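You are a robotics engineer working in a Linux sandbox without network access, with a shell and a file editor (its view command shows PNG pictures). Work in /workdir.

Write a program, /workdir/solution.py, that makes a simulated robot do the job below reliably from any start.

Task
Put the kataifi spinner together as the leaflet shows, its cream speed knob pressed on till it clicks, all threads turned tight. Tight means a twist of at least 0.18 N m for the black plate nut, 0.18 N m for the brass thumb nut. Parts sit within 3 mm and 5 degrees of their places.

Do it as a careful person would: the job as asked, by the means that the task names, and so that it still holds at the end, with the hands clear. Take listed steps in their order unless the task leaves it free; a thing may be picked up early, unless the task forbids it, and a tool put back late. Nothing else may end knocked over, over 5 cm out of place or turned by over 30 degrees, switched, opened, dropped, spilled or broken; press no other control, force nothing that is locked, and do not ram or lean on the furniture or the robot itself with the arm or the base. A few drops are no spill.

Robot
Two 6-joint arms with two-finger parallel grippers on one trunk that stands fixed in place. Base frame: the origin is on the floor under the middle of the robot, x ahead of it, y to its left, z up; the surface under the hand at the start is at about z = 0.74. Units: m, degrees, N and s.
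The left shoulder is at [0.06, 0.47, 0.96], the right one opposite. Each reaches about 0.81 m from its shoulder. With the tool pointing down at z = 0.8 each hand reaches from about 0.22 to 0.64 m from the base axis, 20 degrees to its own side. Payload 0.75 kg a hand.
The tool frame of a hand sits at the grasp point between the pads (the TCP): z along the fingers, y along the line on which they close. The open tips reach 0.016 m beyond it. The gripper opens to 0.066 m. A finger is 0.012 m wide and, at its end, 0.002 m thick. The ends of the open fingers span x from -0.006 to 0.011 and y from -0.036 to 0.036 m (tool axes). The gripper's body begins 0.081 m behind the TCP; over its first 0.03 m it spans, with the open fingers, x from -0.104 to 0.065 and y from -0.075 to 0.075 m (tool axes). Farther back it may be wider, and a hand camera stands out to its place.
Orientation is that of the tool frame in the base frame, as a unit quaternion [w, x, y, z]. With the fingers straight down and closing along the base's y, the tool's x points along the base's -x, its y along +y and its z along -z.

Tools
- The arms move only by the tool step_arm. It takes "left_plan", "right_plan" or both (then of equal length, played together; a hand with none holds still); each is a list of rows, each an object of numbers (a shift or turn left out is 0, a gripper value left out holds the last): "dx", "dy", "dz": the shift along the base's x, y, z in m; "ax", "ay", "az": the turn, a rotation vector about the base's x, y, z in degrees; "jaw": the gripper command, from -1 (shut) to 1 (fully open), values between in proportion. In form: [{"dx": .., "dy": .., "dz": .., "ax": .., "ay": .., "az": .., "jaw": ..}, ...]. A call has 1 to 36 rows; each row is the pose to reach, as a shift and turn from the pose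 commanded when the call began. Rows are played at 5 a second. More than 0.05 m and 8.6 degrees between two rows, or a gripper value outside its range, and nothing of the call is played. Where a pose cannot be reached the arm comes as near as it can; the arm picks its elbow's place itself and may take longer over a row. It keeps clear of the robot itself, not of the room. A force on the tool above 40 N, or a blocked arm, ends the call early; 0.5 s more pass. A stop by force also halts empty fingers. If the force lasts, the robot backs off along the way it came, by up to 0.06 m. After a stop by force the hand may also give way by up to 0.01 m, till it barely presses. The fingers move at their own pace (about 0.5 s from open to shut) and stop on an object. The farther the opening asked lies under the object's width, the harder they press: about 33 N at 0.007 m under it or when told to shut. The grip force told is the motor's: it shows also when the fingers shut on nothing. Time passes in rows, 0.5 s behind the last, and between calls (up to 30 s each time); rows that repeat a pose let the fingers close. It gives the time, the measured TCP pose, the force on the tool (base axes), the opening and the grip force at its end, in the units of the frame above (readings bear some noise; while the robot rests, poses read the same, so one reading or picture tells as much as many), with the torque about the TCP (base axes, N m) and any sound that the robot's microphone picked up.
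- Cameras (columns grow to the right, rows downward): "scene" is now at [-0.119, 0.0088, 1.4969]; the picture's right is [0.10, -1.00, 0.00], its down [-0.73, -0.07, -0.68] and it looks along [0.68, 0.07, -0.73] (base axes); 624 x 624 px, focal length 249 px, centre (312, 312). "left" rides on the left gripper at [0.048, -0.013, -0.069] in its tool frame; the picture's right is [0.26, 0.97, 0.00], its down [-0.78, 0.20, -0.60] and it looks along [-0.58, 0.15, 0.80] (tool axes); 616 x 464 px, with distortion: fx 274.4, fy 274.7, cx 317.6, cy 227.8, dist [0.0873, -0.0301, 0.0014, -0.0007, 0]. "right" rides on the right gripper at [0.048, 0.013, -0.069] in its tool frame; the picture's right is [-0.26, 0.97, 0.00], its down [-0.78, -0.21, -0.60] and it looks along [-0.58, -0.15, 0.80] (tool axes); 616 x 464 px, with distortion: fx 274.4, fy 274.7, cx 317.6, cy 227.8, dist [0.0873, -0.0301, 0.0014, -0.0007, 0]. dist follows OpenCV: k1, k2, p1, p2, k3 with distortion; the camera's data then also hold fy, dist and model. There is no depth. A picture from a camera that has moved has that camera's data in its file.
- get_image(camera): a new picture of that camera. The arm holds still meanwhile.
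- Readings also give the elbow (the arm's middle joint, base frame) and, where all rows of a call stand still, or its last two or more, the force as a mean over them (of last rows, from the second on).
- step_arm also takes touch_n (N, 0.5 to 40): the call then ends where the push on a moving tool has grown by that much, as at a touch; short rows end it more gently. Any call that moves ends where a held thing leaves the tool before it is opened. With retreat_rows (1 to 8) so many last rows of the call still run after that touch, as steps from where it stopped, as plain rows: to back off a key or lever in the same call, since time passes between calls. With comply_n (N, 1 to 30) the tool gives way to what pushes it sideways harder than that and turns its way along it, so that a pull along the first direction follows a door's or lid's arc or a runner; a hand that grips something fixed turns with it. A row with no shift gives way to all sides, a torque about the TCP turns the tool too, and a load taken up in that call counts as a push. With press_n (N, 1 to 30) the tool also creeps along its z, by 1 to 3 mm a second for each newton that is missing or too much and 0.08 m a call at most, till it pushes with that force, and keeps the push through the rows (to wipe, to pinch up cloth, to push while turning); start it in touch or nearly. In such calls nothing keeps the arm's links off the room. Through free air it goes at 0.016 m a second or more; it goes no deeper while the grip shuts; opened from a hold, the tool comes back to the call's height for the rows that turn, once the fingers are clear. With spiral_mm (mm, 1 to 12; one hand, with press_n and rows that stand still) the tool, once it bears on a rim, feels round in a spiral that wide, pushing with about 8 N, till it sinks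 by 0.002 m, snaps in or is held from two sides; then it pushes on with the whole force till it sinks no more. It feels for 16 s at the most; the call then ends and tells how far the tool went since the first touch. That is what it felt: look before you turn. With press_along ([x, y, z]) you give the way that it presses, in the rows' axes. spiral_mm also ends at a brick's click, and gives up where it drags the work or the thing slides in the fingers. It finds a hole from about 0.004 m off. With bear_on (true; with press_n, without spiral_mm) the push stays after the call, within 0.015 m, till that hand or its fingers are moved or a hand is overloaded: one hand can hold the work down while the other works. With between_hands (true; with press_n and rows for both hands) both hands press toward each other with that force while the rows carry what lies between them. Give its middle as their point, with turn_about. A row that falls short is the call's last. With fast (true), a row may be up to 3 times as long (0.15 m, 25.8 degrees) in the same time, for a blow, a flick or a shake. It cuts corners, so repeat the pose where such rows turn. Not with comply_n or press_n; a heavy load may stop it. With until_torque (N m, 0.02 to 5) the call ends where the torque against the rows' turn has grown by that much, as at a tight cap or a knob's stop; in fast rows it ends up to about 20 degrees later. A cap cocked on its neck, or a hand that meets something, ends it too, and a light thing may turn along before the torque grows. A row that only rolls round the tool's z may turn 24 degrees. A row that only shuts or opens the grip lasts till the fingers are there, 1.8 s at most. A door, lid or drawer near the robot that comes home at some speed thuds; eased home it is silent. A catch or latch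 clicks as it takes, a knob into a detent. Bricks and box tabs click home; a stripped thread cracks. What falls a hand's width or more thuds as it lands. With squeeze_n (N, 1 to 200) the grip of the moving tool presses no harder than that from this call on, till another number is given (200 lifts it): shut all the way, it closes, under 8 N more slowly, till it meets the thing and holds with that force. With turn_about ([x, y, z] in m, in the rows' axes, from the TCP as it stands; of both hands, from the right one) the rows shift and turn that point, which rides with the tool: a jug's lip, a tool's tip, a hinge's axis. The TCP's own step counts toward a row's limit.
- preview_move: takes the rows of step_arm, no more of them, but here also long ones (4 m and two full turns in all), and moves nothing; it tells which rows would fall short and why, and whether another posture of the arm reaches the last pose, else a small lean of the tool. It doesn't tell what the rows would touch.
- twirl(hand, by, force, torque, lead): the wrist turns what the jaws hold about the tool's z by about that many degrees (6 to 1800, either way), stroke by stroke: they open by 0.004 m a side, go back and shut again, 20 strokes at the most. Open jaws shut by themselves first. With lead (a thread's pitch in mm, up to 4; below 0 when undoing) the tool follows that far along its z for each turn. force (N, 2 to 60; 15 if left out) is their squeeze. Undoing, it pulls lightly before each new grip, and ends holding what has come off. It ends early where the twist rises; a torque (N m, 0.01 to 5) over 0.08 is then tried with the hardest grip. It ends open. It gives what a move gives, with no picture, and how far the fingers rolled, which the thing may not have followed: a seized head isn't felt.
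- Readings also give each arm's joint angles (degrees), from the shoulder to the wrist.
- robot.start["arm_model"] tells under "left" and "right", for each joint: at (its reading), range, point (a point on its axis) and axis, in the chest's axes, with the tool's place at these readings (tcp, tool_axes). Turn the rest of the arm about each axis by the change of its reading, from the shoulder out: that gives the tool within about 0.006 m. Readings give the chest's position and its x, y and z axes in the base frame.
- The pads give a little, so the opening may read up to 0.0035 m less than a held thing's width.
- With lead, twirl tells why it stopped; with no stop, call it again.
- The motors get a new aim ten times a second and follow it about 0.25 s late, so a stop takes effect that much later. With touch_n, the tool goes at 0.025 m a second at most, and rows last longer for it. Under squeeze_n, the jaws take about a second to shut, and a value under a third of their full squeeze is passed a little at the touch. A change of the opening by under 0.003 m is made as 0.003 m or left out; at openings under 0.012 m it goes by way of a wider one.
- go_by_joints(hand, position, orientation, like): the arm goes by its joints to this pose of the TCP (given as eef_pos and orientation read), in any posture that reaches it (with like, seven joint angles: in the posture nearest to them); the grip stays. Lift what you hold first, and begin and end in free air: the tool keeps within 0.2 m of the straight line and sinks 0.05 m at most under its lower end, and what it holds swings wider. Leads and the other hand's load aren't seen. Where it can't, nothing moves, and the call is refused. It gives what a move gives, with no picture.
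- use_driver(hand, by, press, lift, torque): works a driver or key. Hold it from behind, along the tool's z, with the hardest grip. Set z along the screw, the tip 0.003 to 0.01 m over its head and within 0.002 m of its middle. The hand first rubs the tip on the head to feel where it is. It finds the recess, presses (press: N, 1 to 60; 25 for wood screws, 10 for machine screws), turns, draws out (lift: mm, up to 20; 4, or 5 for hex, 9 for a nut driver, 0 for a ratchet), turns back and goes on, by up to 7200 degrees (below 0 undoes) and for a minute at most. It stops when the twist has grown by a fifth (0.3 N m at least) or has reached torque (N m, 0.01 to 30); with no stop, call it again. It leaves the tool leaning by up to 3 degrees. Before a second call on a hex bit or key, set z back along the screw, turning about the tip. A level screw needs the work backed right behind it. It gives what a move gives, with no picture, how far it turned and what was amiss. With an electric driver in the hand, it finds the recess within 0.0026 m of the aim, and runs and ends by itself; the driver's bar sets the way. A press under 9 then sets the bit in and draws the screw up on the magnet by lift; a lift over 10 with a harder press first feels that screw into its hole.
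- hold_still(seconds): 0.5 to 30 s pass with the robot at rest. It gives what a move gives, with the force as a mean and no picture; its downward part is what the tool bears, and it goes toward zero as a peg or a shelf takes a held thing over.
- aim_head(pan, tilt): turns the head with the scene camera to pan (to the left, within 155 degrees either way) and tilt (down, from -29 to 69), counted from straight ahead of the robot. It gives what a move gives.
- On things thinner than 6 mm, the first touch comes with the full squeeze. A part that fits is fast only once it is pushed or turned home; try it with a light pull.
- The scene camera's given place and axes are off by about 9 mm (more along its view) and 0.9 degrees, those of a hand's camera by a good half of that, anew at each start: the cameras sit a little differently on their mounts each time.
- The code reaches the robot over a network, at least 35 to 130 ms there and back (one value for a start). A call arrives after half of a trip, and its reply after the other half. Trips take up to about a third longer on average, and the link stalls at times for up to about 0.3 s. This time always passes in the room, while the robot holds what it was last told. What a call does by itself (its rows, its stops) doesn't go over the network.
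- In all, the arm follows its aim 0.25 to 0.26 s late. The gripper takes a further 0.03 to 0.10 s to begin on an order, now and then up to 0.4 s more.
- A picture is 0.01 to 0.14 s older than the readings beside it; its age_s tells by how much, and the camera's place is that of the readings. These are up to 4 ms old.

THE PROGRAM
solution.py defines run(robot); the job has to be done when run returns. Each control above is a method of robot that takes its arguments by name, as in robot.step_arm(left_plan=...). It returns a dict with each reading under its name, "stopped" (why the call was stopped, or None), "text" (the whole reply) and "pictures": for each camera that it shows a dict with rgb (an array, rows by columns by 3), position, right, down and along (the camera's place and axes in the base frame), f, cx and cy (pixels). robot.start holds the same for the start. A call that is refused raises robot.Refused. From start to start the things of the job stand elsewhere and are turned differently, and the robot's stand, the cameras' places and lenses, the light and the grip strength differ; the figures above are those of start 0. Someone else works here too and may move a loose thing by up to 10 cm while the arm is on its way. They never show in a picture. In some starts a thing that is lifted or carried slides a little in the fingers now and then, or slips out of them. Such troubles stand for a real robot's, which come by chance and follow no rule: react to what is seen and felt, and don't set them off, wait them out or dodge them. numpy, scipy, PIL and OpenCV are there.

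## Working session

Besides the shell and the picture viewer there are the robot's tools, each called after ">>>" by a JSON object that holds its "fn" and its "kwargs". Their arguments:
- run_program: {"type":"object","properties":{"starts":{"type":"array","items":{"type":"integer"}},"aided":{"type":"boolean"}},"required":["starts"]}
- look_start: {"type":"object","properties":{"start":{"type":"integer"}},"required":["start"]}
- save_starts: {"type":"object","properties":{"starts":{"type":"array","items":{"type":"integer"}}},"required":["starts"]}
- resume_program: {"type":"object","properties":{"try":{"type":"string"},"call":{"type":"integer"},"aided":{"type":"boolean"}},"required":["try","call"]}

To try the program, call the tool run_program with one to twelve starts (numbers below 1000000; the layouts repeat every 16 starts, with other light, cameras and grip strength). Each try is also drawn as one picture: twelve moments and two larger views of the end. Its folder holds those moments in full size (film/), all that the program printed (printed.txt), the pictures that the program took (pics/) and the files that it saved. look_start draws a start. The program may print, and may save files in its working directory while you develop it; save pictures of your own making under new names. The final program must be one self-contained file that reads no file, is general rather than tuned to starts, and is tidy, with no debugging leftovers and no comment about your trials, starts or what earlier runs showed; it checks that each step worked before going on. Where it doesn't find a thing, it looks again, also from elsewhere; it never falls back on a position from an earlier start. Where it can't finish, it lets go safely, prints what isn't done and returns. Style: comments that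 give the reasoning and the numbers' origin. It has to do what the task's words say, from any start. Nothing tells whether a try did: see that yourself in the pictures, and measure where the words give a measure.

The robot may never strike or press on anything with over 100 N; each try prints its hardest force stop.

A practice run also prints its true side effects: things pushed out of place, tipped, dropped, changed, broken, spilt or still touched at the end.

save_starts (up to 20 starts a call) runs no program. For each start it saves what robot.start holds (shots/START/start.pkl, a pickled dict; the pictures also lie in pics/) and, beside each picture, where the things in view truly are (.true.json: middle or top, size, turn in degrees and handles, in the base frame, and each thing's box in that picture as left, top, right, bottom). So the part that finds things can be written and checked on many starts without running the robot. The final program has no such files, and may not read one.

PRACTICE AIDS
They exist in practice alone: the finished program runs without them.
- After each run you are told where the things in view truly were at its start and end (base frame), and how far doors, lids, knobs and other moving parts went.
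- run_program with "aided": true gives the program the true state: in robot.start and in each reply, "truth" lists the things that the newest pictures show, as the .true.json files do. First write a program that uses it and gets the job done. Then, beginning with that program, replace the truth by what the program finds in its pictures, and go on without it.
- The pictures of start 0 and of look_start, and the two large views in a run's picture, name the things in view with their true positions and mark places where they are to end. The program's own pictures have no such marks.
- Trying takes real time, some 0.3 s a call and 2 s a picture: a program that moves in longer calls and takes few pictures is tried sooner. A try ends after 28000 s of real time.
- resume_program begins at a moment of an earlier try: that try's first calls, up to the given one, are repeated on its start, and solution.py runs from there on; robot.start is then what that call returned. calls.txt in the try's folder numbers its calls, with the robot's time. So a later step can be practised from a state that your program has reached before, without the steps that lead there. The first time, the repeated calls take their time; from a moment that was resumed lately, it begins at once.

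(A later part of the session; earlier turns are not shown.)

```bash
cd /workdir; cat src/i_job.py
```

```text
# ----------------------------------------------------------------------------
# Taking a part from one place to another
# ----------------------------------------------------------------------------

PICK_PLAYS = (16, 8, 4)  # mm by which the jaws are wider than a part: as a rule, and in tight room
PLACE_PLAYS = (8, 5)
PADS = pose([0.0028, 0, 0.009])  # about where the pads bear on a part
NEAR = 0.035  # the room that a finger needs beside a part, with a tall neighbour
HOME = 2.2 * MM  # the 3 mm asked, less what a measurement may be off
Plan = collections.namedtuple("Plan", "cost place grip width opening", defaults=(None,) * 4)


def gripping(arm, width):
    """Whether the shut jaws stand at this width; the pads give by up to 3.5 mm."""
    return -4 < arm.opening / MM - width < 1.5


def ends(part):
    """The points of a long part's underside by which it has to be guided; of a round one, the middle."""
    return np.outer([-0.45, 0.45], X) * np.ptp(part.shape.skin[:, 0]) * (HOLDS[part.kind][2] == 180)


class Mover(Bench):
    failures = 0  # in the present step

    def on_base(self, x, y, z):
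        return self.base.pose @ pose(np.array([x, y, z]) * MM)

    def nearest_hand(self, part):
        return min(self.hands, key=lambda hand: norm(hand.arm.tool[:3, 3] - part.middle))

    def resting(self, part):
        """The berth from which a part is taken: it has to rise off any peg, and above its neighbours."""
        if part.berth is not None and not part.fallen:
            return Berth(part.kind, part.pose, max(part.berth.entry - (part.pose - part.berth.pose)[2, 3], 0))
        if part.kind == "nozzle" and part.pose[2, 2] > 0.7:
            return Berth(part.kind, part.pose, NOZZLE_NECK * MM)
        return Berth(part.kind, part.pose, 0, 0.018 + min(np.ptp(apply(part.pose, part.shape.skin)[:, 2]), 0.03))

    def plan(self, hand, part, source, targets, limit=np.inf):
        """The best grip for taking part from source to one of the targets."""
        poses, costs, widths = grips(part.kind, targets[0].how)
        # After a failure, chance has a say, so that the same is not tried over and over.
        costs = costs + min(self.failures, 3) * np.random.default_rng(self.failures).random(len(costs))
        around = self.obstacles(without=part)
        with_part = self.obstacles(without=part)
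        with_part.groups += Obstacles([(part.shape, source.pose)]).groups
        pick = Reach(hand, [source], poses, widths, with_part, PICK_PLAYS)
        if not pick.cost.min() < limit:
            return Plan(np.inf)
        cost, k, places = cheapest([pick, Reach(hand, targets, poses, widths, around, PLACE_PLAYS)], costs, limit)
        if k is None:
            return Plan(cost)
        return Plan(cost, pick.places[places[0]], poses[k], widths[k], pick.opening[places[0], k])

    def look_at(self, hand, part, slant):
        """A picture of a part from close by, about slant degrees off the vertical."""
        if hand.arm.opening < 0.06 and self.is_clear(hand):  # open fingers hide less
            hand.arm.set_opening(FULL_OPENING)
        size = np.ptp(part.shape.skin, axis=0).max()
        q, tools = vantages(hand.eye, part.middle, [0.14 + 0.35 * size, 0.18 + 0.35 * size], (0, 12, 24, 36, 48))
        cameras = (tools @ hand.eye.mount)[:, :3, 3]
        offset = cameras - part.middle
        costs = 300 * norm(offset) + 80 * np.abs(norm(unit(offset)[:, :2]) - np.sin(np.radians(slant)))
        costs += 0.15 * norm((q - hand.arm.joints) * EFFORT) + 5 * strain(q)
        costs += 10 * self.failures * self.rng.random(len(q))
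        others = [other for other in self.parts if other is not part and not overlap(part, other)]
        costs += 50 * crosses(part.middle, cameras, [solid for other in others for solid in other.solids])
        view = self.look_from(hand, q, tools, costs)
        if view is None:
            raise Trouble(f"cannot get a look at the {part.kind}")
        return view

    def find_base(self, hand):
        """Looks at the base itself, of which a view of a part on it may show too little to tell a shift."""
        self.follow_base(self.look_at(hand, self.base, 25))

    def is_clear(self, hand):
        """Whether the jaws can open all the way where they are."""
        fingers = np.concatenate([gripper_skin(hand.name, opening)[0] for opening in (0.02, 0.04, FULL_OPENING)])
        return self.obstacles().clearance(hand.arm.tool, fingers)[0] > 5 * MM

    def inspect(self, hand, part):
        """Notes exactly where a part lies, and whether its neighbours are still where they were."""
        view = self.look_at(hand, part, 0)
        self.confirm(part, view, 5)
        if part.kind in CAPS and abs(part.pose[2, 2]) > 0.9 and shows_bore(part, view) != part.fallen:
            part.pose = part.pose @ pose(2 * part.shape.middle) @ spin(180 * Y)
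            raise Trouble(f"the {part.kind} is the other way up")
        if HOLDS[part.kind][2] == 90 and not part.fallen:
            part.pose = part.pose @ spin((square_turn(part, view) - yaw_of(part.pose)) * Z)
            self.confirm(part, view, 1)
        self.recheck([view])
        if self.lost:
            raise Trouble(f"something near the {part.kind} has been moved")

    def examine(self, part, least):
        """Finds out from close by how a part lies that may have fallen; gives it up unless least of its edges fit."""
        hand, views = self.nearest_hand(part), []
        with contextlib.suppress(Trouble):
            for slant in (0, 35):
                views.append(self.look_at(hand, part, slant))
        fit = fit_anyhow(part, views, self.hiding(part)) if views else None
        dbg("   EXAMINE", part.kind, [v.index for v in views], fit and (round(fit.share, 2), fit.count, "tilt", round(angle(fit.pose[:3, 2], Z)), apply(inv(self.base.pose) @ fit.pose, part.shape.middle) / MM), truth(part), note=fit and (views[-1].index, part.kind, inv(views[-1].tool) @ part.pose, inv(views[-1].tool) @ fit.pose))
        if fit is None or fit.share < least:
            self.parts.remove(part)
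        elif fit.share > 0.5:
            part.pose = fit.pose

    def follow_hunches(self, views):
        """A part that leans on something fits no pose of rest, so stray patches of its colour get a closer look."""
        for view in views:
            view.block(placed(self.obstacles().solids, inv(view.camera)))
        for kind in [kind for kind in RESTS if self.missing(kind) > 0]:
            hunches = [(score - min((norm(part.middle[:2] - p) for p in self.lost), default=0), part)
                       for floor in (0, 0.02, 0.05)
                       for score, part in suggestions(kind, views, *self.table(), TABLE + floor, True)]
            tried = []
            for score, part in sorted(hunches, key=lambda pair: -pair[0]):
                if self.missing(kind) > 0 and len(tried) < 3 and all(norm((part.middle - p)[:2]) > 0.04 for p in tried):
                    dbg("   hunch", kind, round(score, 2), part.middle)
                    tried.append(part.middle)
                    self.parts.append(part)
                    self.examine(part, 0.6)

    def search(self, everywhere=False):
        """Looks for what is missing: around where it was, and if need be all over, at last from nearer."""
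        low, high = self.table()
        areas = [(np.clip(p - 0.14, low, high - 0.1), np.clip(p + 0.14, low + 0.1, high), 2 * SHARP) for p in self.lost]
        seen = []
        for low, high, sharp in areas + [(low, high, SHARP)] + [(low, high, 2 * SHARP)] * everywhere:
            if any(self.missing(kind) > 0 for kind in RESTS):
                dbg("search", [kind for kind in RESTS if self.missing(kind) > 0], low, high, sharp)
                views = []
                self.scan(views, low, high, sharp)
                if views:
                    self.recheck(views)
                    known = len(self.parts)
                    self.find(views, low, high)
                    self.find_fallen(views)
                    for part in self.parts[known:]:
                        if part.kind != "rack" and (part.kind != "nozzle" or part.pose[2, 2] < 0.7):
                            self.examine(part, 0.3)
                seen += views
        if seen and any(self.missing(kind) > 0 for kind in RESTS):
            self.follow_hunches(seen)
        self.lost = []

    def confirm(self, part, view, shift):
        """Corrects a part's pose by one view, or gives the part up."""
        fit = fit_part(part, [view], self.hiding(part), shift, 3)
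        dbg("   confirm", view.index, fit and (round(fit.share, 2), fit.count, mmdeg(change(inv(part.pose) @ fit.pose))))
        if fit is None or fit.total < 12:
            return
        if fit.share >= 0.35:
            part.pose = levelled(fit.pose, part.pose)
            return
        # It may have rolled or slid a little way when it was let go, or have come to lean on something.
        shifts = np.linspace(-0.014, 0.014, 5)
        guesses = [pose([x, y, 0]) @ part.pose for x in shifts for y in shifts]
        sighting = [(part.shape, view, view.camera, self.hiding(part))]
        fit = best_fit(guesses, resting_spread(part, [4, 4, 2], [2, 2, 6]), sighting, (12, 7, 4, 2))
        dbg("   farther", round(fit.share, 2), fit.count, mmdeg(change(inv(part.pose) @ fit.pose)))
        part.pose = fit.pose
        mistaken = any(overlap(part, twin) for twin in self.loose(part.kind) if twin is not part)
        if fit.share < 0.55 or fit.count < 12 or mistaken:
            self.lose(part)
        raise Trouble(f"the {part.kind} is not where it was")

    def pick(self, hand, part, targets):
        arm = hand.arm
        self.inspect(hand, part)
        source = self.resting(part)
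        _, place, grip, width, opening = self.plan(hand, part, source, targets)
        if grip is None:
            raise Trouble(f"no grip for the {part.kind}")
        part.pose, tool = place, place @ grip
        dbg("pick", part.kind, hand.name, round(_, 1), "lean", round(angle(tool[:3, 2], -Z)), "cam low" if tool[2, 0] < 0 else "cam high", arm.inverse(tool).round(), round(opening / MM))
        arm.set_opening(opening)
        self.travel(hand, arm.inverse(raised(standoff(tool), source.rise)))
        self.confirm(part, hand.eye.look(), 2)
        tool = part.pose @ grip
        arm.descend(standoff(tool), np.clip((opening - width * MM) / 3, 1.2 * MM, 2.5 * MM))
        if not np.allclose(standoff(tool), tool):
            arm.slide(tool, 0.1)
        arm.set_opening(0)
        dbg("   closed", arm.opening, arm.reading("grip_force"), mmdeg(change(inv(tool) @ arm.tool)))
        if not gripping(arm, width):
            self.lose(part)
            raise Trouble(f"the {part.kind} did not come between the fingers")
        self.parts.remove(part)
        if part.kind == "rack" and self.rack_home is None:
            self.rack_home = part.pose
        part.berth = None
        hand.hold(part)
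        hand.in_hand, hand.source, hand.width = inv(arm.tool) @ part.pose, source, width
        hand.in_hand[1, 3] -= (hand.in_hand @ grip @ PADS)[1, 3]  # the jaws centre it
        arm.slide(raised(arm.tool, source.rise), 0.35)
        self.see_in_hand(hand)

    def see_in_hand(self, hand):
        """Measures how the part sits. The pads fix all but a slide between them and a pivot about them."""
        part, held = hand.held, hand.in_hand
        if not gripping(hand.arm, hand.width):
            raise Trouble(f"the {part.kind} has slipped")
        view = hand.eye.look()
        carry = carry_over(inv(held) @ PADS)
        # A round part can also roll between the pads, which shows if it has a square hole.
        roll = spread_of(0, [0, 0, 3 * (HOLDS[part.kind][2] == 90)])
        tight, loose = (carry @ spread_of([s, 0.3, s], [0.5, s, 0.5]) @ carry.T + roll for s in (0.8, 2))
        search = [(part.shape, view, hand.eye.mount, placed(self.base.solids, inv(view.tool)))], (12, 8, 5, 3, 2)
        fit = Fit(held, tight, *search)
        slides = [np.zeros(6)]
        if fit.share < 0.6:  # it may have slid farther than the first search reaches
            slides += list(self.rng.normal(0, [5 * MM, 0, 5 * MM, 0, np.radians(6), 0], (24, 6)))
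        other = best_fit([PADS @ nudge(x) @ inv(PADS) @ held for x in slides], loose, *search)
        if other.share < 0.45:  # or swung round; but so wide a search always finds some edges, so it has to find many
            swung = best_fit([PADS @ spin(a * Y) @ inv(PADS) @ held for a in range(-100, 101, 10)], loose, *search)
            other = swung if swung.share > 0.65 and swung.count >= 14 else other
        if HOLDS[part.kind][2] >= 180 and abs(held[1, 0]) < 0.5:
            other = best_fit(lengthwise(other.pose), loose, *search)
        if other.worth > fit.worth + CHANCE:
            fit = other
        dbg("   in hand", view.index, round(fit.share, 2), fit.count, mmdeg(np.linalg.solve(carry, change(inv(held) @ fit.pose))), note=(view.index, part.kind, held, fit.pose))
        if fit.share > 0.3:
            hand.in_hand = fit.pose
        return view

    def carry(self, hand, targets):
        """Takes what the hand holds to above the best of the targets; returns the pose to put it in."""
        for slack in (0, 4, 8):  # for a part that sits otherwise in the fingers than planned
            reach = Reach(hand, targets, inv(hand.in_hand)[None], [hand.width], self.obstacles(), PLACE_PLAYS, slack)
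            _, k, places = cheapest([reach], np.zeros(1))
            if k is not None:
                break
        else:
            raise Trouble(f"cannot take the {hand.held.kind} to its place")
        i = places[0]
        self.travel(hand, hand.arm.inverse(raised(reach.tools[i, 0], reach.berths[i].rise)))
        return reach.berths[i], reach.places[i], reach.opening[i, 0]

    def lower(self, hand, berth, place, spiral):
        """Lowers what the hand holds till it bears; tells how high its middle and its ends stay."""
        arm, part = hand.arm, hand.held
        holes = ends(part)

        def heights():
            dbg("      at", mmdeg(change(inv(place) @ arm.tool @ hand.in_hand)), arm.reading("force"))
            return (apply(arm.tool @ hand.in_hand, holes) - apply(place, holes))[:, 2]

        above = raised(place, berth.entry + 2.5 * MM) @ inv(hand.in_hand)
        # Pegs and holes have about 1.5 mm of play and chamfer between them.
        arm.descend(above, 0.9 * MM if berth.entry else 3 * MM, apply(hand.in_hand, holes))
        dbg(snap="over " + part.kind)
        # A press sets off with a lurch sideways, so the peg is entered in the same steady way first.
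        for depth in (2.5 * MM, 5.5 * MM) if berth.entry > berth.proud + 3 * MM else ():
            arm.slide(raised(above, -depth), learn=False)
        left, stuck = heights().mean(), 0
        # The heights are good to 2 mm, and feeling round with a part that is home would drag the base along.
        while left > berth.proud + (3.5 if stuck else 1.5) * MM and stuck < (2 if berth.entry else 1):
            arm.press(5, spiral_mm=spiral) if stuck else arm.press(3, left - berth.proud)
            before, left = left, heights().mean()
            # A plain press goes 80 mm at most; if it went less, the part is bearing on something.
            stuck = 0 if before - left > (2 * MM if stuck else 0.07) else stuck + 1
        self.see_in_hand(hand)
        return heights()

    def put(self, hand, targets):
        """Puts what the hand holds on the best of the targets, and lets go."""
        arm, part, base = hand.arm, hand.held, self.base.pose
        for attempt in range(4):
            planned = hand.in_hand
            berth, place, opening = self.carry(hand, targets)
            view = self.see_in_hand(hand)
            slid = change(inv(planned) @ hand.in_hand)
            if norm(slid[:3]) > 5 * MM or np.degrees(norm(slid[3:])) > 6:  # more than the plan leaves room for
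                continue
            if berth.seat:
                self.follow_base(view, placed(part.shape.solids, view.tool @ hand.in_hand))
                place = self.base.pose @ inv(base) @ place
            left = self.lower(hand, berth, place, 3 + attempt)
            # Once it is well on its pegs it is let go, for a part that wedges in the fingers then slides home.
            if left.max() < max(berth.proud + 4 * MM, berth.entry - 8 * MM if berth.entry else 6 * MM):
                break
            arm.slide(raised(arm.tool, max(berth.rise - left.min(), 0)))
        else:
            raise Trouble(f"the {part.kind} does not go into its place")
        twist = yaw_of(inv(place) @ arm.tool @ hand.in_hand)
        if HOLDS[part.kind][2] == 90 and berth.seat and 2 < abs(twist) < 8:  # a square hole has 5 degrees of play
            dbg("   untwist", twist)
            arm.slide(place @ spin(-twist * Z) @ inv(place) @ arm.tool)
            arm.press(3)
        part.pose = raised(place, berth.proud) if berth.entry else levelled(arm.tool @ hand.in_hand, place)
        part.berth = berth
        arm.set_opening(opening)
        hand.hold(None)
        self.parts.append(part)
        if berth.how == "fallen" and part.kind in LONG:  # it leans on a finger, and topples as that is drawn out
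            self.lose(part)
            arm.slide(standoff(arm.tool), 0.1)
        arm.slide(raised(arm.tool, max(berth.rise - left.min(), 0.02)), 0.5)

    def is_down(self, hand, part, most):
        """Whether a part stands on its seat, nowhere higher than most; gives it up if it is not near it."""
        yaw, found = yaw_of(inv(self.base.pose) @ part.pose), []
        for slant in (36, 22, 48):  # bad news is checked from elsewhere
            if slant == 22 and not found:
                self.find_base(hand)
            view = self.look_at(hand, part, slant)
            seat = self.follow_base(view) @ flat(*np.array(part.berth.seat) * MM, yaw)
            sighting = [(part.shape, view, view.camera, self.hiding(part))]
            details = resting_spread(part, [0.6, 0.6, 4], 1.5), sighting, (8, 5, 3, 2)
            fit = max((Fit(raised(seat, height), *details) for height in np.arange(0, part.berth.entry + 0.003, 0.006)),
                      key=lambda fit: fit.share)
            if HOLDS[part.kind][2] == 180:
                fit = best_fit(lengthwise(fit.pose), *details)
            off = inv(seat) @ fit.pose
            dbg("   SEAT", part.kind, view.index, round(fit.share, 2), fit.count, mmdeg(change(off)), truth(part), note=(view.index, part.kind, inv(view.tool) @ seat, inv(view.tool) @ fit.pose))
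            if fit.share > 0.35 and (norm(off[:2, 3]) < 3 * MM or part.kind == "lid"):  # all else is on pegs
                found.append(change(off))
                off = nudge(np.median(found, 0))
                # Its ends are measured a millimetre less well than its middle.
                height = max(off[2, 3], apply(off, ends(part))[:, 2].max() - 1 * MM)
                seated = norm(off[:2, 3]) < 2.7 * MM and height < most and angle(off[:3, 2], Z) < 4
                on_pegs = flat(0, 0, max(off[2, 3], 0)) if seated or part.kind != "lid" else off
                part.pose = self.on_base(*part.berth.seat) @ spin(yaw * Z) @ on_pegs
                if seated:
                    return True
        if not found:
            self.lose(part)
            raise Trouble(f"the {part.kind} is not on its seat")
        return False

    def withdraw(self, hand):
        """Takes a hand straight up until it is clear, or as far as it can go."""
        tools = np.array([raised(hand.arm.tool, height) for height in np.arange(0, 0.14, 0.01)])
        tools = tools[:np.argmin(np.r_[within_limits(hand.arm.inverse(tools), -8), False])]
        if len(tools) > 1:
            k = np.argmax(np.r_[self.obstacles().clearance(tools[:-1], hand.skin()) > 0.015, True])
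            if k or not hand.held:
                hand.arm.slide(tools[max(k, 1)])

    def let_go(self, hand):
        """The last resort for a part that can be taken nowhere: lowers it until it bears, and opens."""
        arm = hand.arm
        for _ in range(5):
            height = arm.tool[2, 3]
            arm.press(3, 0.08)
            if height - arm.tool[2, 3] < 0.06:
                break
        arm.set_opening(min(arm.opening + 8 * MM, FULL_OPENING))

    def recover(self):
        """After a failure: gets both hands clear and empty, and notes a part that has slipped out."""
        for hand in self.hands:
            arm = hand.arm
            if hand.held and hand.source is None:
                self.let_go(hand)
            if hand.held and not gripping(arm, hand.width):
                dbg("   SLIPPED", hand.held.kind, arm.opening, arm.tool[:3, 3])
                self.lost.append(arm.tool[:2, 3])
                hand.hold(None)
            if not hand.held and arm.reading("grip_force") > 5:
                arm.set_opening(min(arm.opening + 8 * MM, FULL_OPENING))
            if np.abs(arm.joints - hand.parked)[:3].max() > 5:
                self.withdraw(hand)
            if hand.held:
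                part, source, hand.source = hand.held, hand.source, None
                self.see_in_hand(hand)
                spots = self.clear_spots(part, range(0, 360, 30), 0.03)
                spots = spots[np.argsort(norm(spots[:, :3, 3] - arm.tool[:3, 3]))[:60]]
                self.put(hand, [source] + [Berth(part.kind, T) for T in spots])
                self.find_base(hand)

    def off_the_wall(self, part):
        """The shift that gives a finger room between a part on the table and the base."""
        wall = Obstacles([(BASE_BOX, self.base.pose)])
        ways = np.array([X, Y, -X, -Y]) @ self.base.pose[:3, :3].T
        gaps = wall.clearance([pose(0.01 * way) @ part.pose for way in ways], part.shape.skin, 0.1, False) - 0.01
        needed = gaps.max() < NEAR - 5 * MM and part.middle[2] < TABLE + 0.04
        return needed * np.clip(NEAR - gaps.max(), 0.012, 0.03) * ways[gaps.argmax()]

    def pushes(self, part):
        """Shifts that would give a part more room, the best first. Small parts in its way are pushed along."""
        skin, wall, others = part.shape.skin, Obstacles([(BASE_BOX, self.base.pose)]), self.obstacles(without=part)
        firm = Obstacles([(other.shape, other.pose) for other in self.parts
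                          if other is not part and (other.fitted or other.kind in (*LONG, "base", "rack", "plate"))])
        yaws = yaw_of(self.base.pose) + np.arange(0, 360, 45)
        if part.kind in LONG:
            yaws = yaw_of(part.pose) + np.array([90, 270])
        found = []
        for yaw in yaws:
            shifts = np.outer(np.arange(4, 35, 3) * MM, turn(yaw * Z) @ X)
            poses = np.array([pose(shift + 2 * MM * Z) @ part.pose for shift in shifts])
            free = (firm.clearance(poses, skin, table=False) > 1 * MM) & (self.room_around(poses, skin) > 0.01)
            # Room beside the base counts most, for the base cannot be taken out of the way.
            worth = 2 * wall.clearance(poses, skin, NEAR + 5 * MM, False)
            worth += others.clearance(poses, skin, NEAR, False).clip(0) + 0.002 * self.failures * self.rng.random()
            found += sorted(zip(worth, shifts[np.logical_and.accumulate(free)]), key=lambda pair: pair[0])[-1:]
        return [shift for _, shift in sorted(found, key=lambda pair: -pair[0])]

    def pusher(self, part, shift):
        """A hand and the pose in which its shut fingers stand behind a part to push it by shift, or None."""
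        away, others, own = unit(shift), self.obstacles(without=part), Obstacles([(part.shape, part.pose)])
        # The hand leans the way that it pushes, so that the fingers' thick roots stay clear of what is behind them.
        azimuth, sideways = np.degrees(np.arctan2(away[1], away[0])), np.cross(Z, away)
        turns = np.array([spin((azimuth + a) * Z) @ spin(lean * Y) @ spin((roll - a) * Z) @ pose(R=DOWN)
                          for a in (-45, 0, 45) for lean in (5, 15, 22, 30) for roll in range(0, 360, 45)])
        tips = gripper_skin("left", 0)[0]
        turns[:, :2, 3] = part.middle[:2] - 0.016 * turns[:, :2, 2]
        turns[:, 2, 3] = part.middle[2] - 2.5 * MM - (turns[:, 2, :3] @ tips.T).min(1)
        tools, costs = [], []
        for back, aside in ((back, aside) for back in np.arange(4, 42, 1.5) for aside in (0, -8, 8, -16, 16)):
            some = pose((aside * sideways - back * away) * MM) @ turns
            # The tips may graze the part as they come down behind it, and they must meet it as they push.
            gaps = np.minimum(others.clearance(some, tips, 0.004, False),
                              own.clearance(some, tips, 0.004, False) + 1.5 * MM)
            meets = own.clearance(pose(6 * MM * away) @ some, tips, 0.004, False) < -1 * MM
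            tools.append(some[(gaps > MM) & meets])
            costs.append(8 * ramp(gaps, 0.004, 0.001)[(gaps > MM) & meets] + abs(aside) / 8)
        tools, costs = np.concatenate(tools), np.concatenate(costs)
        if not len(tools):
            return None
        stages = np.array([raised(tools, 0.06), tools, pose(shift) @ tools])
        costs = np.array([costs + strain(hand.arm.inverse(stages)).max(0) for hand in self.hands])
        costs += min(self.failures, 3) * self.rng.random(costs.shape)
        for k in np.argsort(costs, None)[:np.isfinite(costs).sum()]:
            hand, tool = self.hands[k // len(tools)], tools[k % len(tools)]
            way_down = [raised(tool, height) for height in (0, 0.01, 0.02, 0.04, 0.06)]
            if (others.clearance(way_down, tips, table=False).min() > MM
                    and others.clearance(way_down + [pose(shift) @ tool], gripper_skin(hand.name, 0)[1]).min() > 0.008):
                return hand, tool
        return None

    def shove(self, part):
        """Pushes a part that the fingers cannot get round to where it has more room."""
        self.inspect(self.nearest_hand(part), part)
        for shift in self.pushes(part):
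            shift = shift + 3 * MM * unit(shift)  # the gap behind it, and the arm's lag
            if found := self.pusher(part, shift):
                hand, tool = found
                dbg("shove", part.kind, hand.name, round(norm(shift), 3), (shift / MM).round(), hand.arm.inverse(tool).round(), (apply(inv(part.pose), apply(tool, 0.016 * Z)) / MM).round(1))
                hand.arm.set_opening(0)
                self.travel(hand, hand.arm.inverse(raised(tool, 0.06)))
                hand.arm.descend(tool, 1.2 * MM)
                self.lose(part)
                hand.arm.slide(pose(shift) @ tool, 0.1)
                hand.arm.slide(raised(hand.arm.tool, 0.06))
                return
        raise Trouble(f"cannot get at the {part.kind}")
```

```bash
cd /workdir; cat src/j_job.py
```

```text
# ----------------------------------------------------------------------------
# The job
# ----------------------------------------------------------------------------

# The leaflet's steps: the kind of part, its seats in the base's frame, the height at which
# it first meets what it goes on or into, and how far it then stands proud of its seat (mm).
STEPS = [
    ("hub", [(0, 0, BASE_TOP)], SPINDLE_TOP, 0),
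    ("plate", [(0, 0, 64)], SPINDLE_TOP, 0),
    ("plate nut", [(0, 0, 86)], SPINDLE_TOP, 7),
    ("sleeve", [(x, 0, BASE_TOP) for x in POSTS], POST_TOP, 0),
    ("bar", [(0, 0, 112)], POST_TOP, 0),
    ("nozzle", [(x, 0, 122 - NOZZLE_NECK) for x in NOZZLE_HOLES], 122, 0),
    ("hopper", [(0, 0, 122)], POST_TOP, 0),
    ("thumb nut", [(x, 0, 136) for x in POSTS], POST_TOP, 7),
    ("lid", [(0, 0, 172)], 178, 0),
    ("knob", [(*SHAFT, 53)], SHAFT_TOP, 2),
]
PATIENCE = 10  # the failures within one step after which the job is given up
MISHAPS = (Trouble, ValueError, IndexError)  # the last two from a fit or a choice that has nothing to go by
PITCH = 1.25 * MM  # M8
# N m: the 0.18 asked, and room for the joints' friction in the reading. The pads of a weak
# grip slip at about 0.25, so the last strokes, which only confirm the twist, ask for less.
TIGHT, SNUG = 0.3, 0.21
TURN_PLAY = 9  # mm by which the jaws open between strokes
EXTRA_MOVE = 5  # what a second move costs, in the units of strain
Move = collections.namedtuple("Move", "cost hand part targets", defaults=(None,) * 3)


def distance(a, b):
    """The gap between two parts, up to 0.2 m."""
    return min(Obstacles([(p.shape, p.pose)]).clearance(q.pose, q.shape.skin, 0.2, False)[0]
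               for p, q in ((a, b), (b, a)))


class Job(Mover):
    def open_seats(self, kind, seats, entry, proud):
        taken = [part.berth.seat for part in self.parts if part.kind == kind and part.fitted]
        return [Berth(kind, self.on_base(*seat), (entry - seat[2]) * MM, seat=seat, proud=proud * MM)
                for seat in seats if seat not in taken]

    def bridges(self):
        """Poses in which the plate lies across the gap between the base and the rack."""
        piers = [part for part in self.parts
                 if part.kind in ("base", "rack") or (part.kind == "nozzle" and part.pose[2, 2] > 0.7)]
        points = np.concatenate([apply(part.pose, part.shape.skin) for part in piers])
        for offset in [(x, y) for x in (-0.135, -0.15) for y in (-0.06, -0.03, 0, 0.03, 0.06)]:
            centre = self.base.pose[:2, 3] + offset
            N, d = hull(points[norm(points[:, :2] - centre) < 0.1])
            N, d = N[N[:, 2] > 0.1], d[N[:, 2] > 0.1]
            # It rests on the face of their hull that lies under its middle, if that is so for 12 mm around.
            heights = (d - (centre + 0.012 * circle(8)[:, :2]) @ N[:, :2].T) / N[:, 2]
            k = heights.mean(0).argmin()
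            if angle(N[k], Z) < 9 and (heights[:, k] - heights.min(1)).max() < 0.5 * MM:
                T = pose([*centre, heights[:, k].mean()], turn(np.degrees(np.cross(Z, N[k]))))
                yield from (T @ spin(yaw * Z) for yaw in (0, 30, 60))

    def handy_spots(self, part, step):
        """Poses on the bare table, at turns step apart, near five places that the hands reach well."""
        yaws, places = range(0, 360, step), ((0.4, 0.27), (0.33, 0.1), (0.33, 0), (0.33, -0.1), (0.4, -0.27))
        for margin in (0.045, 0.03, 0.015):
            spots = self.clear_spots(part, yaws, margin)
            if len(spots):
                return np.concatenate([spots[np.argsort(norm(spots[:, :2, 3] - place))[:len(yaws)]]
                                       for place in places])
        return spots

    def uprights(self, part):
        """Berths that bring a fallen part upright. A long one is only rolled until it topples that way."""
        if part.kind not in LONG:
            return [Berth(part.kind, T, how="fallen") for T in self.handy_spots(part, 360)]
        tilt = angle(part.pose[:3, 2], Z)
        # It is let go a little above the table, which leaves room for the finger under it.
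        rests = [raised(rolled(part.kind, max(tilt - by, 0)), 5 * MM) for by in ((65, 55) if tilt < 160 else (55, 45))]
        return [Berth(part.kind, T @ rest, how="fallen") for T in self.handy_spots(part, 15) for rest in rests]

    def stands(self, part):
        """Places where a part can be set down to be taken anew, by the other hand if need be."""
        kind, racks = part.kind, [rack.pose for rack in self.loose("rack")]
        if kind == "plate":
            berths = [Berth(kind, T) for T in self.bridges()]
        elif kind == "nozzle":
            berths = [Berth(kind, T) for T in self.handy_spots(part, 45)]
        elif part.fallen and kind != "rack":
            rest = rolled(kind, angle(part.pose[:3, 2], Z)) if kind in LONG else RESTS[kind][1][2]
            berths = [Berth(kind, T @ rest, how="fallen") for T in self.handy_spots(part, 45)]
        else:
            xs = (-50, -25, 0, 25, 50) if HOLDS[kind][2] == 180 else (-72, -36, 0, 36, 72)
            ys = (0, -8, 8) if HOLDS[kind][2] == 180 else (0,)
            places = [rack @ pose(np.array([x, y, RACK_TOP]) * MM) for rack in racks for x in xs for y in ys]
            deck = 70 if any(other.kind == "plate" and other.fitted for other in self.parts) else BASE_TOP
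            if not any(other.kind == "bar" and other.fitted for other in self.parts):
                places += [self.on_base(x, y, deck) for x in (-45, 0, 45) for y in (-65, 65)]
            berths = [Berth(kind, T) for T in places]
        others = self.obstacles(without=part)
        return [berth for berth in berths
                if others.clearance(raised(berth.pose, 6 * MM), part.shape.skin, table=False)[0] > 4 * MM]

    def direct(self, parts, targets, limit=np.inf):
        """The cheapest single move of one of the parts to one of the targets."""
        best = Move(limit)
        for part in parts if targets else ():
            for hand in self.hands:
                cost = self.plan(hand, part, self.resting(part), targets, best.cost).cost
                if cost < best.cost:
                    best = Move(cost, hand, part, targets)
        return best

    def relay(self, parts, seats, limit):
        """The cheapest move to a stand, counting the move from there to a seat."""
        best = Move(limit)
        for part in parts if limit > EXTRA_MOVE else ():
            for stand in self.stands(part):
                plans = [self.plan(hand, part, stand, seats, best.cost - EXTRA_MOVE) for hand in self.hands]
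                rest = EXTRA_MOVE + min(plan.cost for plan in plans)
                move = self.direct([part], [stand], best.cost - rest) if rest < best.cost else Move(np.inf)
                if move.part:
                    best = move._replace(cost=move.cost + rest)
        return best

    def put_aside(self, other, parts):
        """A move that takes a part well away from the given ones: onto the table, or else onto the rack."""
        if any(part.middle[2] > other.top[2] - 0.012 and distance(part, other) < 3 * MM
               for part in self.parts[1:] if part is not other):
            return Move(np.inf)  # something lies on it
        wanted = Obstacles([(part.shape, pose(k * self.off_the_wall(part)) @ part.pose)
                            for part in parts for k in (0, 1)])
        least = max(NEAR, wanted.clearance(other.pose, other.shape.skin, 0.2, False)[0] + 0.025)
        yaws = np.r_[-90:91:30, -8, 8] + yaw_of(other.pose)
        if other.kind == "rack":
            yaws = np.r_[-60:61:30, -8, 8] + yaw_of(other.pose if self.rack_home is None else self.rack_home)
        for margin in (0.06, 0.04, 0.025, 0.01, None):
            if margin:
                spots = self.clear_spots(other, yaws, margin)
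                berths = [Berth(other.kind, T) for T in spots[self.rng.permutation(len(spots))[:150]]]
            else:
                berths = [stand for stand in self.stands(other)
                          if other.kind != "rack" and stand.pose[2, 3] < TABLE + 0.04]
            berths = [berth for berth in berths
                      if wanted.clearance(berth.pose, other.shape.skin, 0.2, False)[0] > least]
            move = self.direct([other], berths, 12)
            if move.part:
                break
        return move

    def make_room(self, parts, seats, limit):
        """The cheapest move that takes a loose neighbour out of the way of one of the parts."""
        best, others = Move(limit), [other for other in self.parts[1:] if not other.fitted and limit > EXTRA_MOVE]
        gaps = {other: {part: distance(part, other) for part in parts if part is not other} for other in others}
        for other in sorted(others, key=lambda other: min(gaps[other].values(), default=1)):
            near = [part for part, gap in gaps[other].items() if gap < NEAR * min(1 + self.failures / 2, 3)]
            if near:
                index = self.parts.index(other)
                self.parts.remove(other)
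                then = self.direct(near, seats, best.cost - EXTRA_MOVE)
                then = min(then, self.relay(near, seats, then.cost), key=lambda move: move.cost)
                self.parts.insert(index, other)
                # If no one neighbour is to blame, the nearest is taken away, for several may be.
                if then.part or best.cost == np.inf:
                    move = self.put_aside(other, near)
                    if move.part:
                        best = move._replace(cost=min(then.cost, 100) + EXTRA_MOVE)
        return best

    def by_the_shank(self, parts, seats, limit):
        """If there is no other move, one that takes a nozzle by its shank to a clear spot."""
        for part in parts if limit == np.inf and parts[0].kind == "nozzle" else ():
            if any(distance(part, other) < NEAR for other in self.parts if other is not part):
                move = self.direct([part], [Berth(part.kind, stand.pose, how="shank") for stand in self.stands(part)])
                if move.part:
                    return move
        return Move(limit)

    def choose(self, parts, seats):
        """The best next move toward getting one of the parts onto one of the seats."""
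        best = Move(np.inf)
        for way in (self.direct, self.relay, self.make_room, self.by_the_shank):
            move = way(parts, seats, best.cost)
            best = move if move.part else best
        dbg("choose", parts[0].kind, round(best.cost, 1), best.part and (best.hand.name, best.part.kind, "direct" if best.targets is seats else "aside"))
        return best

    def bring(self, parts, seats):
        """Makes that move; if there is none, it pushes one of the parts to where it has more room."""
        usable = [part for part in parts if not part.fallen]
        parts, seats = (usable, seats) if usable else (parts[:1], self.uprights(parts[0]))
        move = self.choose(parts, seats) if seats else Move(np.inf)
        if move.part:
            self.pick(move.hand, move.part, move.targets)
            self.put(move.hand, move.targets)
            return
        # What was set down, or hangs in the rack, has room enough.
        need = {part: norm(self.off_the_wall(part)) + 0.002 * self.failures * self.rng.random()
                for part in parts if part.berth is None and part.kind != "rack" and not self.resting(part).entry}
        if need:
            self.shove(max(need, key=need.get))
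        raise Trouble(f"found no way to move the {parts[0].kind}")

    def widest_stroke(self, hand, nut):
        """The worth of a hand's best stroke about a nut's axis, and the tool's poses along it."""
        poses, costs, _ = (a[np.abs(np.array(LEANS) - 15) <= 35] for a in grips(nut.kind))
        tools = np.array([self.on_base(*nut.berth.seat) @ spin(-a * Z) for a in range(0, 360, 10)])[:, None] @ poses
        q = hand.arm.inverse(tools)
        good = (strain(q) < 3) & (strain(hand.arm.inverse(raised(tools, 0.025))) < np.inf)
        fingers, body = gripper_skin(hand.name, (HOLDS[nut.kind][0] + TURN_PLAY) * MM)
        around = self.obstacles(without=nut)
        if good.any():
            clear = raised(tools[good], 2 * MM)
            good[good] = ((around.clearance(clear, body, 0.01) > 6 * MM)
                          & (around.clearance(clear, fingers, 0.005) > 1.5 * MM))
        links = good & np.roll(good, -1, 0) & (np.abs(np.roll(q, -1, 0) - q).max(-1) < 22)
        best = (-np.inf, None)
        for k, cost in enumerate(costs):
            for first in np.flatnonzero(links[:, k] & ~np.roll(links[:, k], 1)):
                n = min(np.roll(links[:, k], -first).argmin(), 24)
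                best = max(best, (n - 3 * cost, np.roll(tools[:, k], -first, 0)[:n + 1]), key=lambda pair: pair[0])
        return best

    def tighten(self, nut):
        """Turns a nut down, stroke by stroke, until two strokes running end at the twist asked."""
        (_, tools), hand = max(((self.widest_stroke(hand, nut), hand) for hand in self.hands), key=lambda x: x[0][0])
        if tools is None or len(tools) < 4:
            raise Trouble(f"cannot get round the {nut.kind}")
        arm, wide = hand.arm, (HOLDS[nut.kind][0] + TURN_PLAY) * MM
        dbg("tighten", nut.kind, hand.name, len(tools) * 10 - 10, "lean", round(angle(tools[0][:3, 2], -Z)))
        height = (nut.pose - self.on_base(*nut.berth.seat))[2, 3]
        arm.set_opening(wide)
        self.travel(hand, arm.inverse(raised(tools[0], height + 0.022)))
        arm.descend(raised(tools[0], height + 1 * MM), 2 * MM)
        # The thread may take a turn to catch.
        turned, stops, due = 0, 0, 360 * (max(height, 0) / PITCH + 1)
        while stops < 2 and turned < due + 800:
            path = arm.inverse(raised(tools, max(height - PITCH * turned / 360, 0) + 1 * MM))
            if turned or stops:
                back = arm.inverse(raised(tools[done::-1], max(height - PITCH * turned / 360, 0) + 4 * MM))
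                arm.follow(back[1::2] if done > 2 else back, 2.4)
                for _ in range(3):
                    arm.step(path[0], learn=False)
                    if norm((arm.tool - tools[0])[:2, 3]) < 2 * MM:
                        break
            arm.set_opening(0)
            if not gripping(arm, HOLDS[nut.kind][0]):
                raise Trouble(f"the {nut.kind} did not come between the fingers")
            # A light push helps the thread to catch within the first turn and a half.
            push = dict(press_n=3, press_along=[0, 0, -1]) if turned < 540 and height > 3 * MM else {}
            if stops or turned > due:
                stopped = arm.follow(path[1:7], 0.5, until_torque=SNUG)
            else:
                stopped = arm.follow(path[1:], until_torque=TIGHT, **push)
            arm.command = None if push else arm.command
            done = norm(path - arm.joints).argmin()
            dbg("      stroke", turned, done, arm.opening, arm.reading("torque")[2], bool(stopped))
            arm.set_opening(wide)
            if stopped and "torque" not in stopped:
                raise Trouble(stopped)
            turned, stops = turned + 10 * done, (1 + stops * (done <= 3)) * bool(stopped)
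        arm.slide(raised(arm.tool, 0.025))
        self.find_base(hand)  # which stands loose, and may have turned along
        if not self.is_down(hand, nut, HOME) or stops < 2:
            raise Trouble(f"the {nut.kind} is not yet down and tight")

    def press_home(self, knob):
        """Presses on the knob's top with the tips of the shut fingers, ever harder until it clicks."""
        tips, body = gripper_skin("left", 0)
        tools = np.array([pose(R=lean_tool(azimuth, lean))
                          for lean in range(-40, 41, 5) for azimuth in range(0, 360, 15)])
        # The tips touch with their middle, or, if they lean, with their lower edge.
        touch = np.array([[2.8 - 4.9 * np.sign(tool[2, 0].round(3)), 0, 16] for tool in tools]) * MM
        tools[:, :3, 3] = knob.top - np.einsum("kij,kj->ki", tools[:, :3, :3], touch)
        room = self.obstacles(without=knob).clearance(tools, np.r_[tips, body], 0.015)
        costs = np.where(room > 6 * MM, 3 * ramp(room, 0.015, 0.006) + 10 * (1 + tools[:, 2, 2]), np.inf)
        stages = np.array([raised(tools, 0.03), tools])
        costs = np.array([costs + strain(hand.arm.inverse(stages)).max(0) for hand in self.hands])
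        if costs.min() == np.inf:
            raise Trouble("cannot get at the knob")
        hand, tool = self.hands[costs.argmin() // len(tools)], tools[costs.argmin() % len(tools)]
        arm = hand.arm
        dbg("press_home", hand.name, round(costs.min(), 1), "lean", round(angle(tool[:3, 2], -Z)), arm.inverse(tool).round())
        arm.set_opening(0)
        self.travel(hand, arm.inverse(raised(tool, 0.03)))
        lead = np.zeros(3)
        for force in (17, 21, 25, 30):  # push fits take 6 to 30 N
            arm.descend(pose(lead + 3 * MM * Z) @ tool, 1.5 * MM)
            arm.press(3)
            dbg("      touch", mmdeg(change(inv(tool) @ arm.tool)), arm.reading("force"))
            arm.press(force, 0.012, firm=True)
            dbg("      press", force, mmdeg(change(inv(tool) @ arm.tool)), arm.reading("force"))
            # Pushed off its middle, the knob jams; so the next push allows for how the tips have crept.
            lead = np.clip(lead - apply(arm.tool, 0.016 * Z) + apply(tool, 0.016 * Z), -5 * MM, 5 * MM) * [1, 1, 0]
            arm.slide(raised(tool, 0.016))
            if self.clicked():
                break
        if not self.is_down(hand, knob, HOME) or not self.clicked():
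            raise Trouble("the knob has not clicked home")

    def clicked(self):
        return "snap" in self.link.heard or "click" in self.link.heard

    def finish(self, part):
        """Sees that a part which was put on its seat is home, and makes it fast if it has to be."""
        hand = self.nearest_hand(part)
        if not self.is_down(hand, part, part.berth.proud + HOME):
            seat, part.berth = part.berth, Berth(part.kind, part.berth.pose, part.berth.entry)
            self.pick(hand, part, [seat])
            self.put(hand, [seat])
            raise Trouble(f"the {part.kind} had not gone home")
        if part.kind.endswith("nut"):
            self.tighten(part)
        if part.kind == "knob":
            self.press_home(part)
        part.fast = True

    def strays(self):
        """The rack, if it was moved out of the way and is not yet well within the 5 cm and 30 degrees allowed."""
        offs = [(rack, inv(self.rack_home) @ rack.pose) for rack in self.loose("rack") if self.rack_home is not None]
        return [rack for rack, off in offs if norm(off[:3, 3]) > 0.025 or 10 < angle(off[:3, 0], X) < 170]

    def put_back(self):
        """Takes the rack back, unless that has to wait till a part in its way is used; tells whether it did."""
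        for rack in self.strays() if self.failures < PATIENCE - 3 else ():
            # Its ends look alike, but it is never turned as far as a right angle.
            home = self.rack_home @ spin(180 * Z * (self.rack_home[:3, 0] @ rack.pose[:3, 0] < 0))
            homes = np.array([pose([x, y, 0]) @ home for x in (0, -0.008, 0.008) for y in (0, -0.01, 0.01)])
            gaps = self.obstacles(without=rack).clearance(raised(homes, 5 * MM), rack.shape.skin, 0.008, False)
            if gaps.max() > 4 * MM:
                self.bring([rack], [Berth(rack.kind, homes[gaps.argmax()])])
                self.inspect(self.nearest_hand(rack), rack)
                return True
        return False

    def find_seated(self, seats):
        """Looks whether a missing part has slipped out of the fingers onto one of these seats."""
        lost = list(self.lost)
        for berth in seats:
            part = Part(berth.kind, berth.pose)
            if self.missing(part.kind) > 0:
                part.berth = berth
                self.parts.append(part)
                with contextlib.suppress(Trouble):
                    self.is_down(self.nearest_hand(part), part, berth.entry)
        self.lost = lost

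    def advance(self, kind, *seating):
        """Makes the next move of a step; tells whether there was one to make."""
        unfinished = [part for part in self.parts if part.kind == kind and part.fitted and not part.fast]
        seats = self.open_seats(kind, *seating)
        if self.lost:
            self.find_seated([seat for seat in seats if norm(seat.pose[:2, 3] - self.lost).min() < 0.03])
            self.search()
        elif seats and not self.loose(kind) and not unfinished:
            self.find_seated(seats)
            self.search(everywhere=True)
            if self.missing(kind) == len(seats):
                self.failures += 3
                raise Trouble(f"cannot find the {kind}")
        elif unfinished:
            self.finish(unfinished[0])
        elif seats:
            self.bring(self.loose(kind), seats)
        else:
            return self.put_back()
        return True

    def do_step(self, step):
        self.failures, self.link.heard, upset = 0, [], False
        for _ in range(40 + 6 * len(step[1])):
            try:
                if upset:
                    self.recover()
                    upset = False
                if not self.advance(*step):
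                    return
                dbg(snap="after " + step[0])
            except MISHAPS as trouble:
                self.failures, upset = self.failures + 1, True
                dbg("TROUBLE", trouble, "" if isinstance(trouble, Trouble) else _tb.format_exc(), snap="trouble")
                if self.failures > PATIENCE:
                    raise
                print(f"Trying again: {trouble}.")
        raise Trouble(f"getting nowhere with the {step[0]}")

    def stand_down(self):
        """Ends with both hands empty and away from the work, and the rack in its place."""
        for self.failures in range(6):
            with contextlib.suppress(*MISHAPS):
                self.recover()
                if self.failures < 3:
                    self.search()
                    self.put_back()
                for hand in self.hands:
                    self.go(hand, hand.parked)
                return


def run(robot):
    job, steps = Job(robot), list(STEPS)
    try:
        job.survey()
        job.search(everywhere=True)
        while steps:
            job.do_step(steps[0])
            steps.pop(0)
        print("Done: the spinner is put together.")
    except MISHAPS as trouble:
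        print(f"Not done: {', '.join(step[0] for step in steps)} ({trouble}).")
    if job.surveyed:
        job.stand_down()
        if job.strays():
            print("Not done: the rack is not back in its place.")
```

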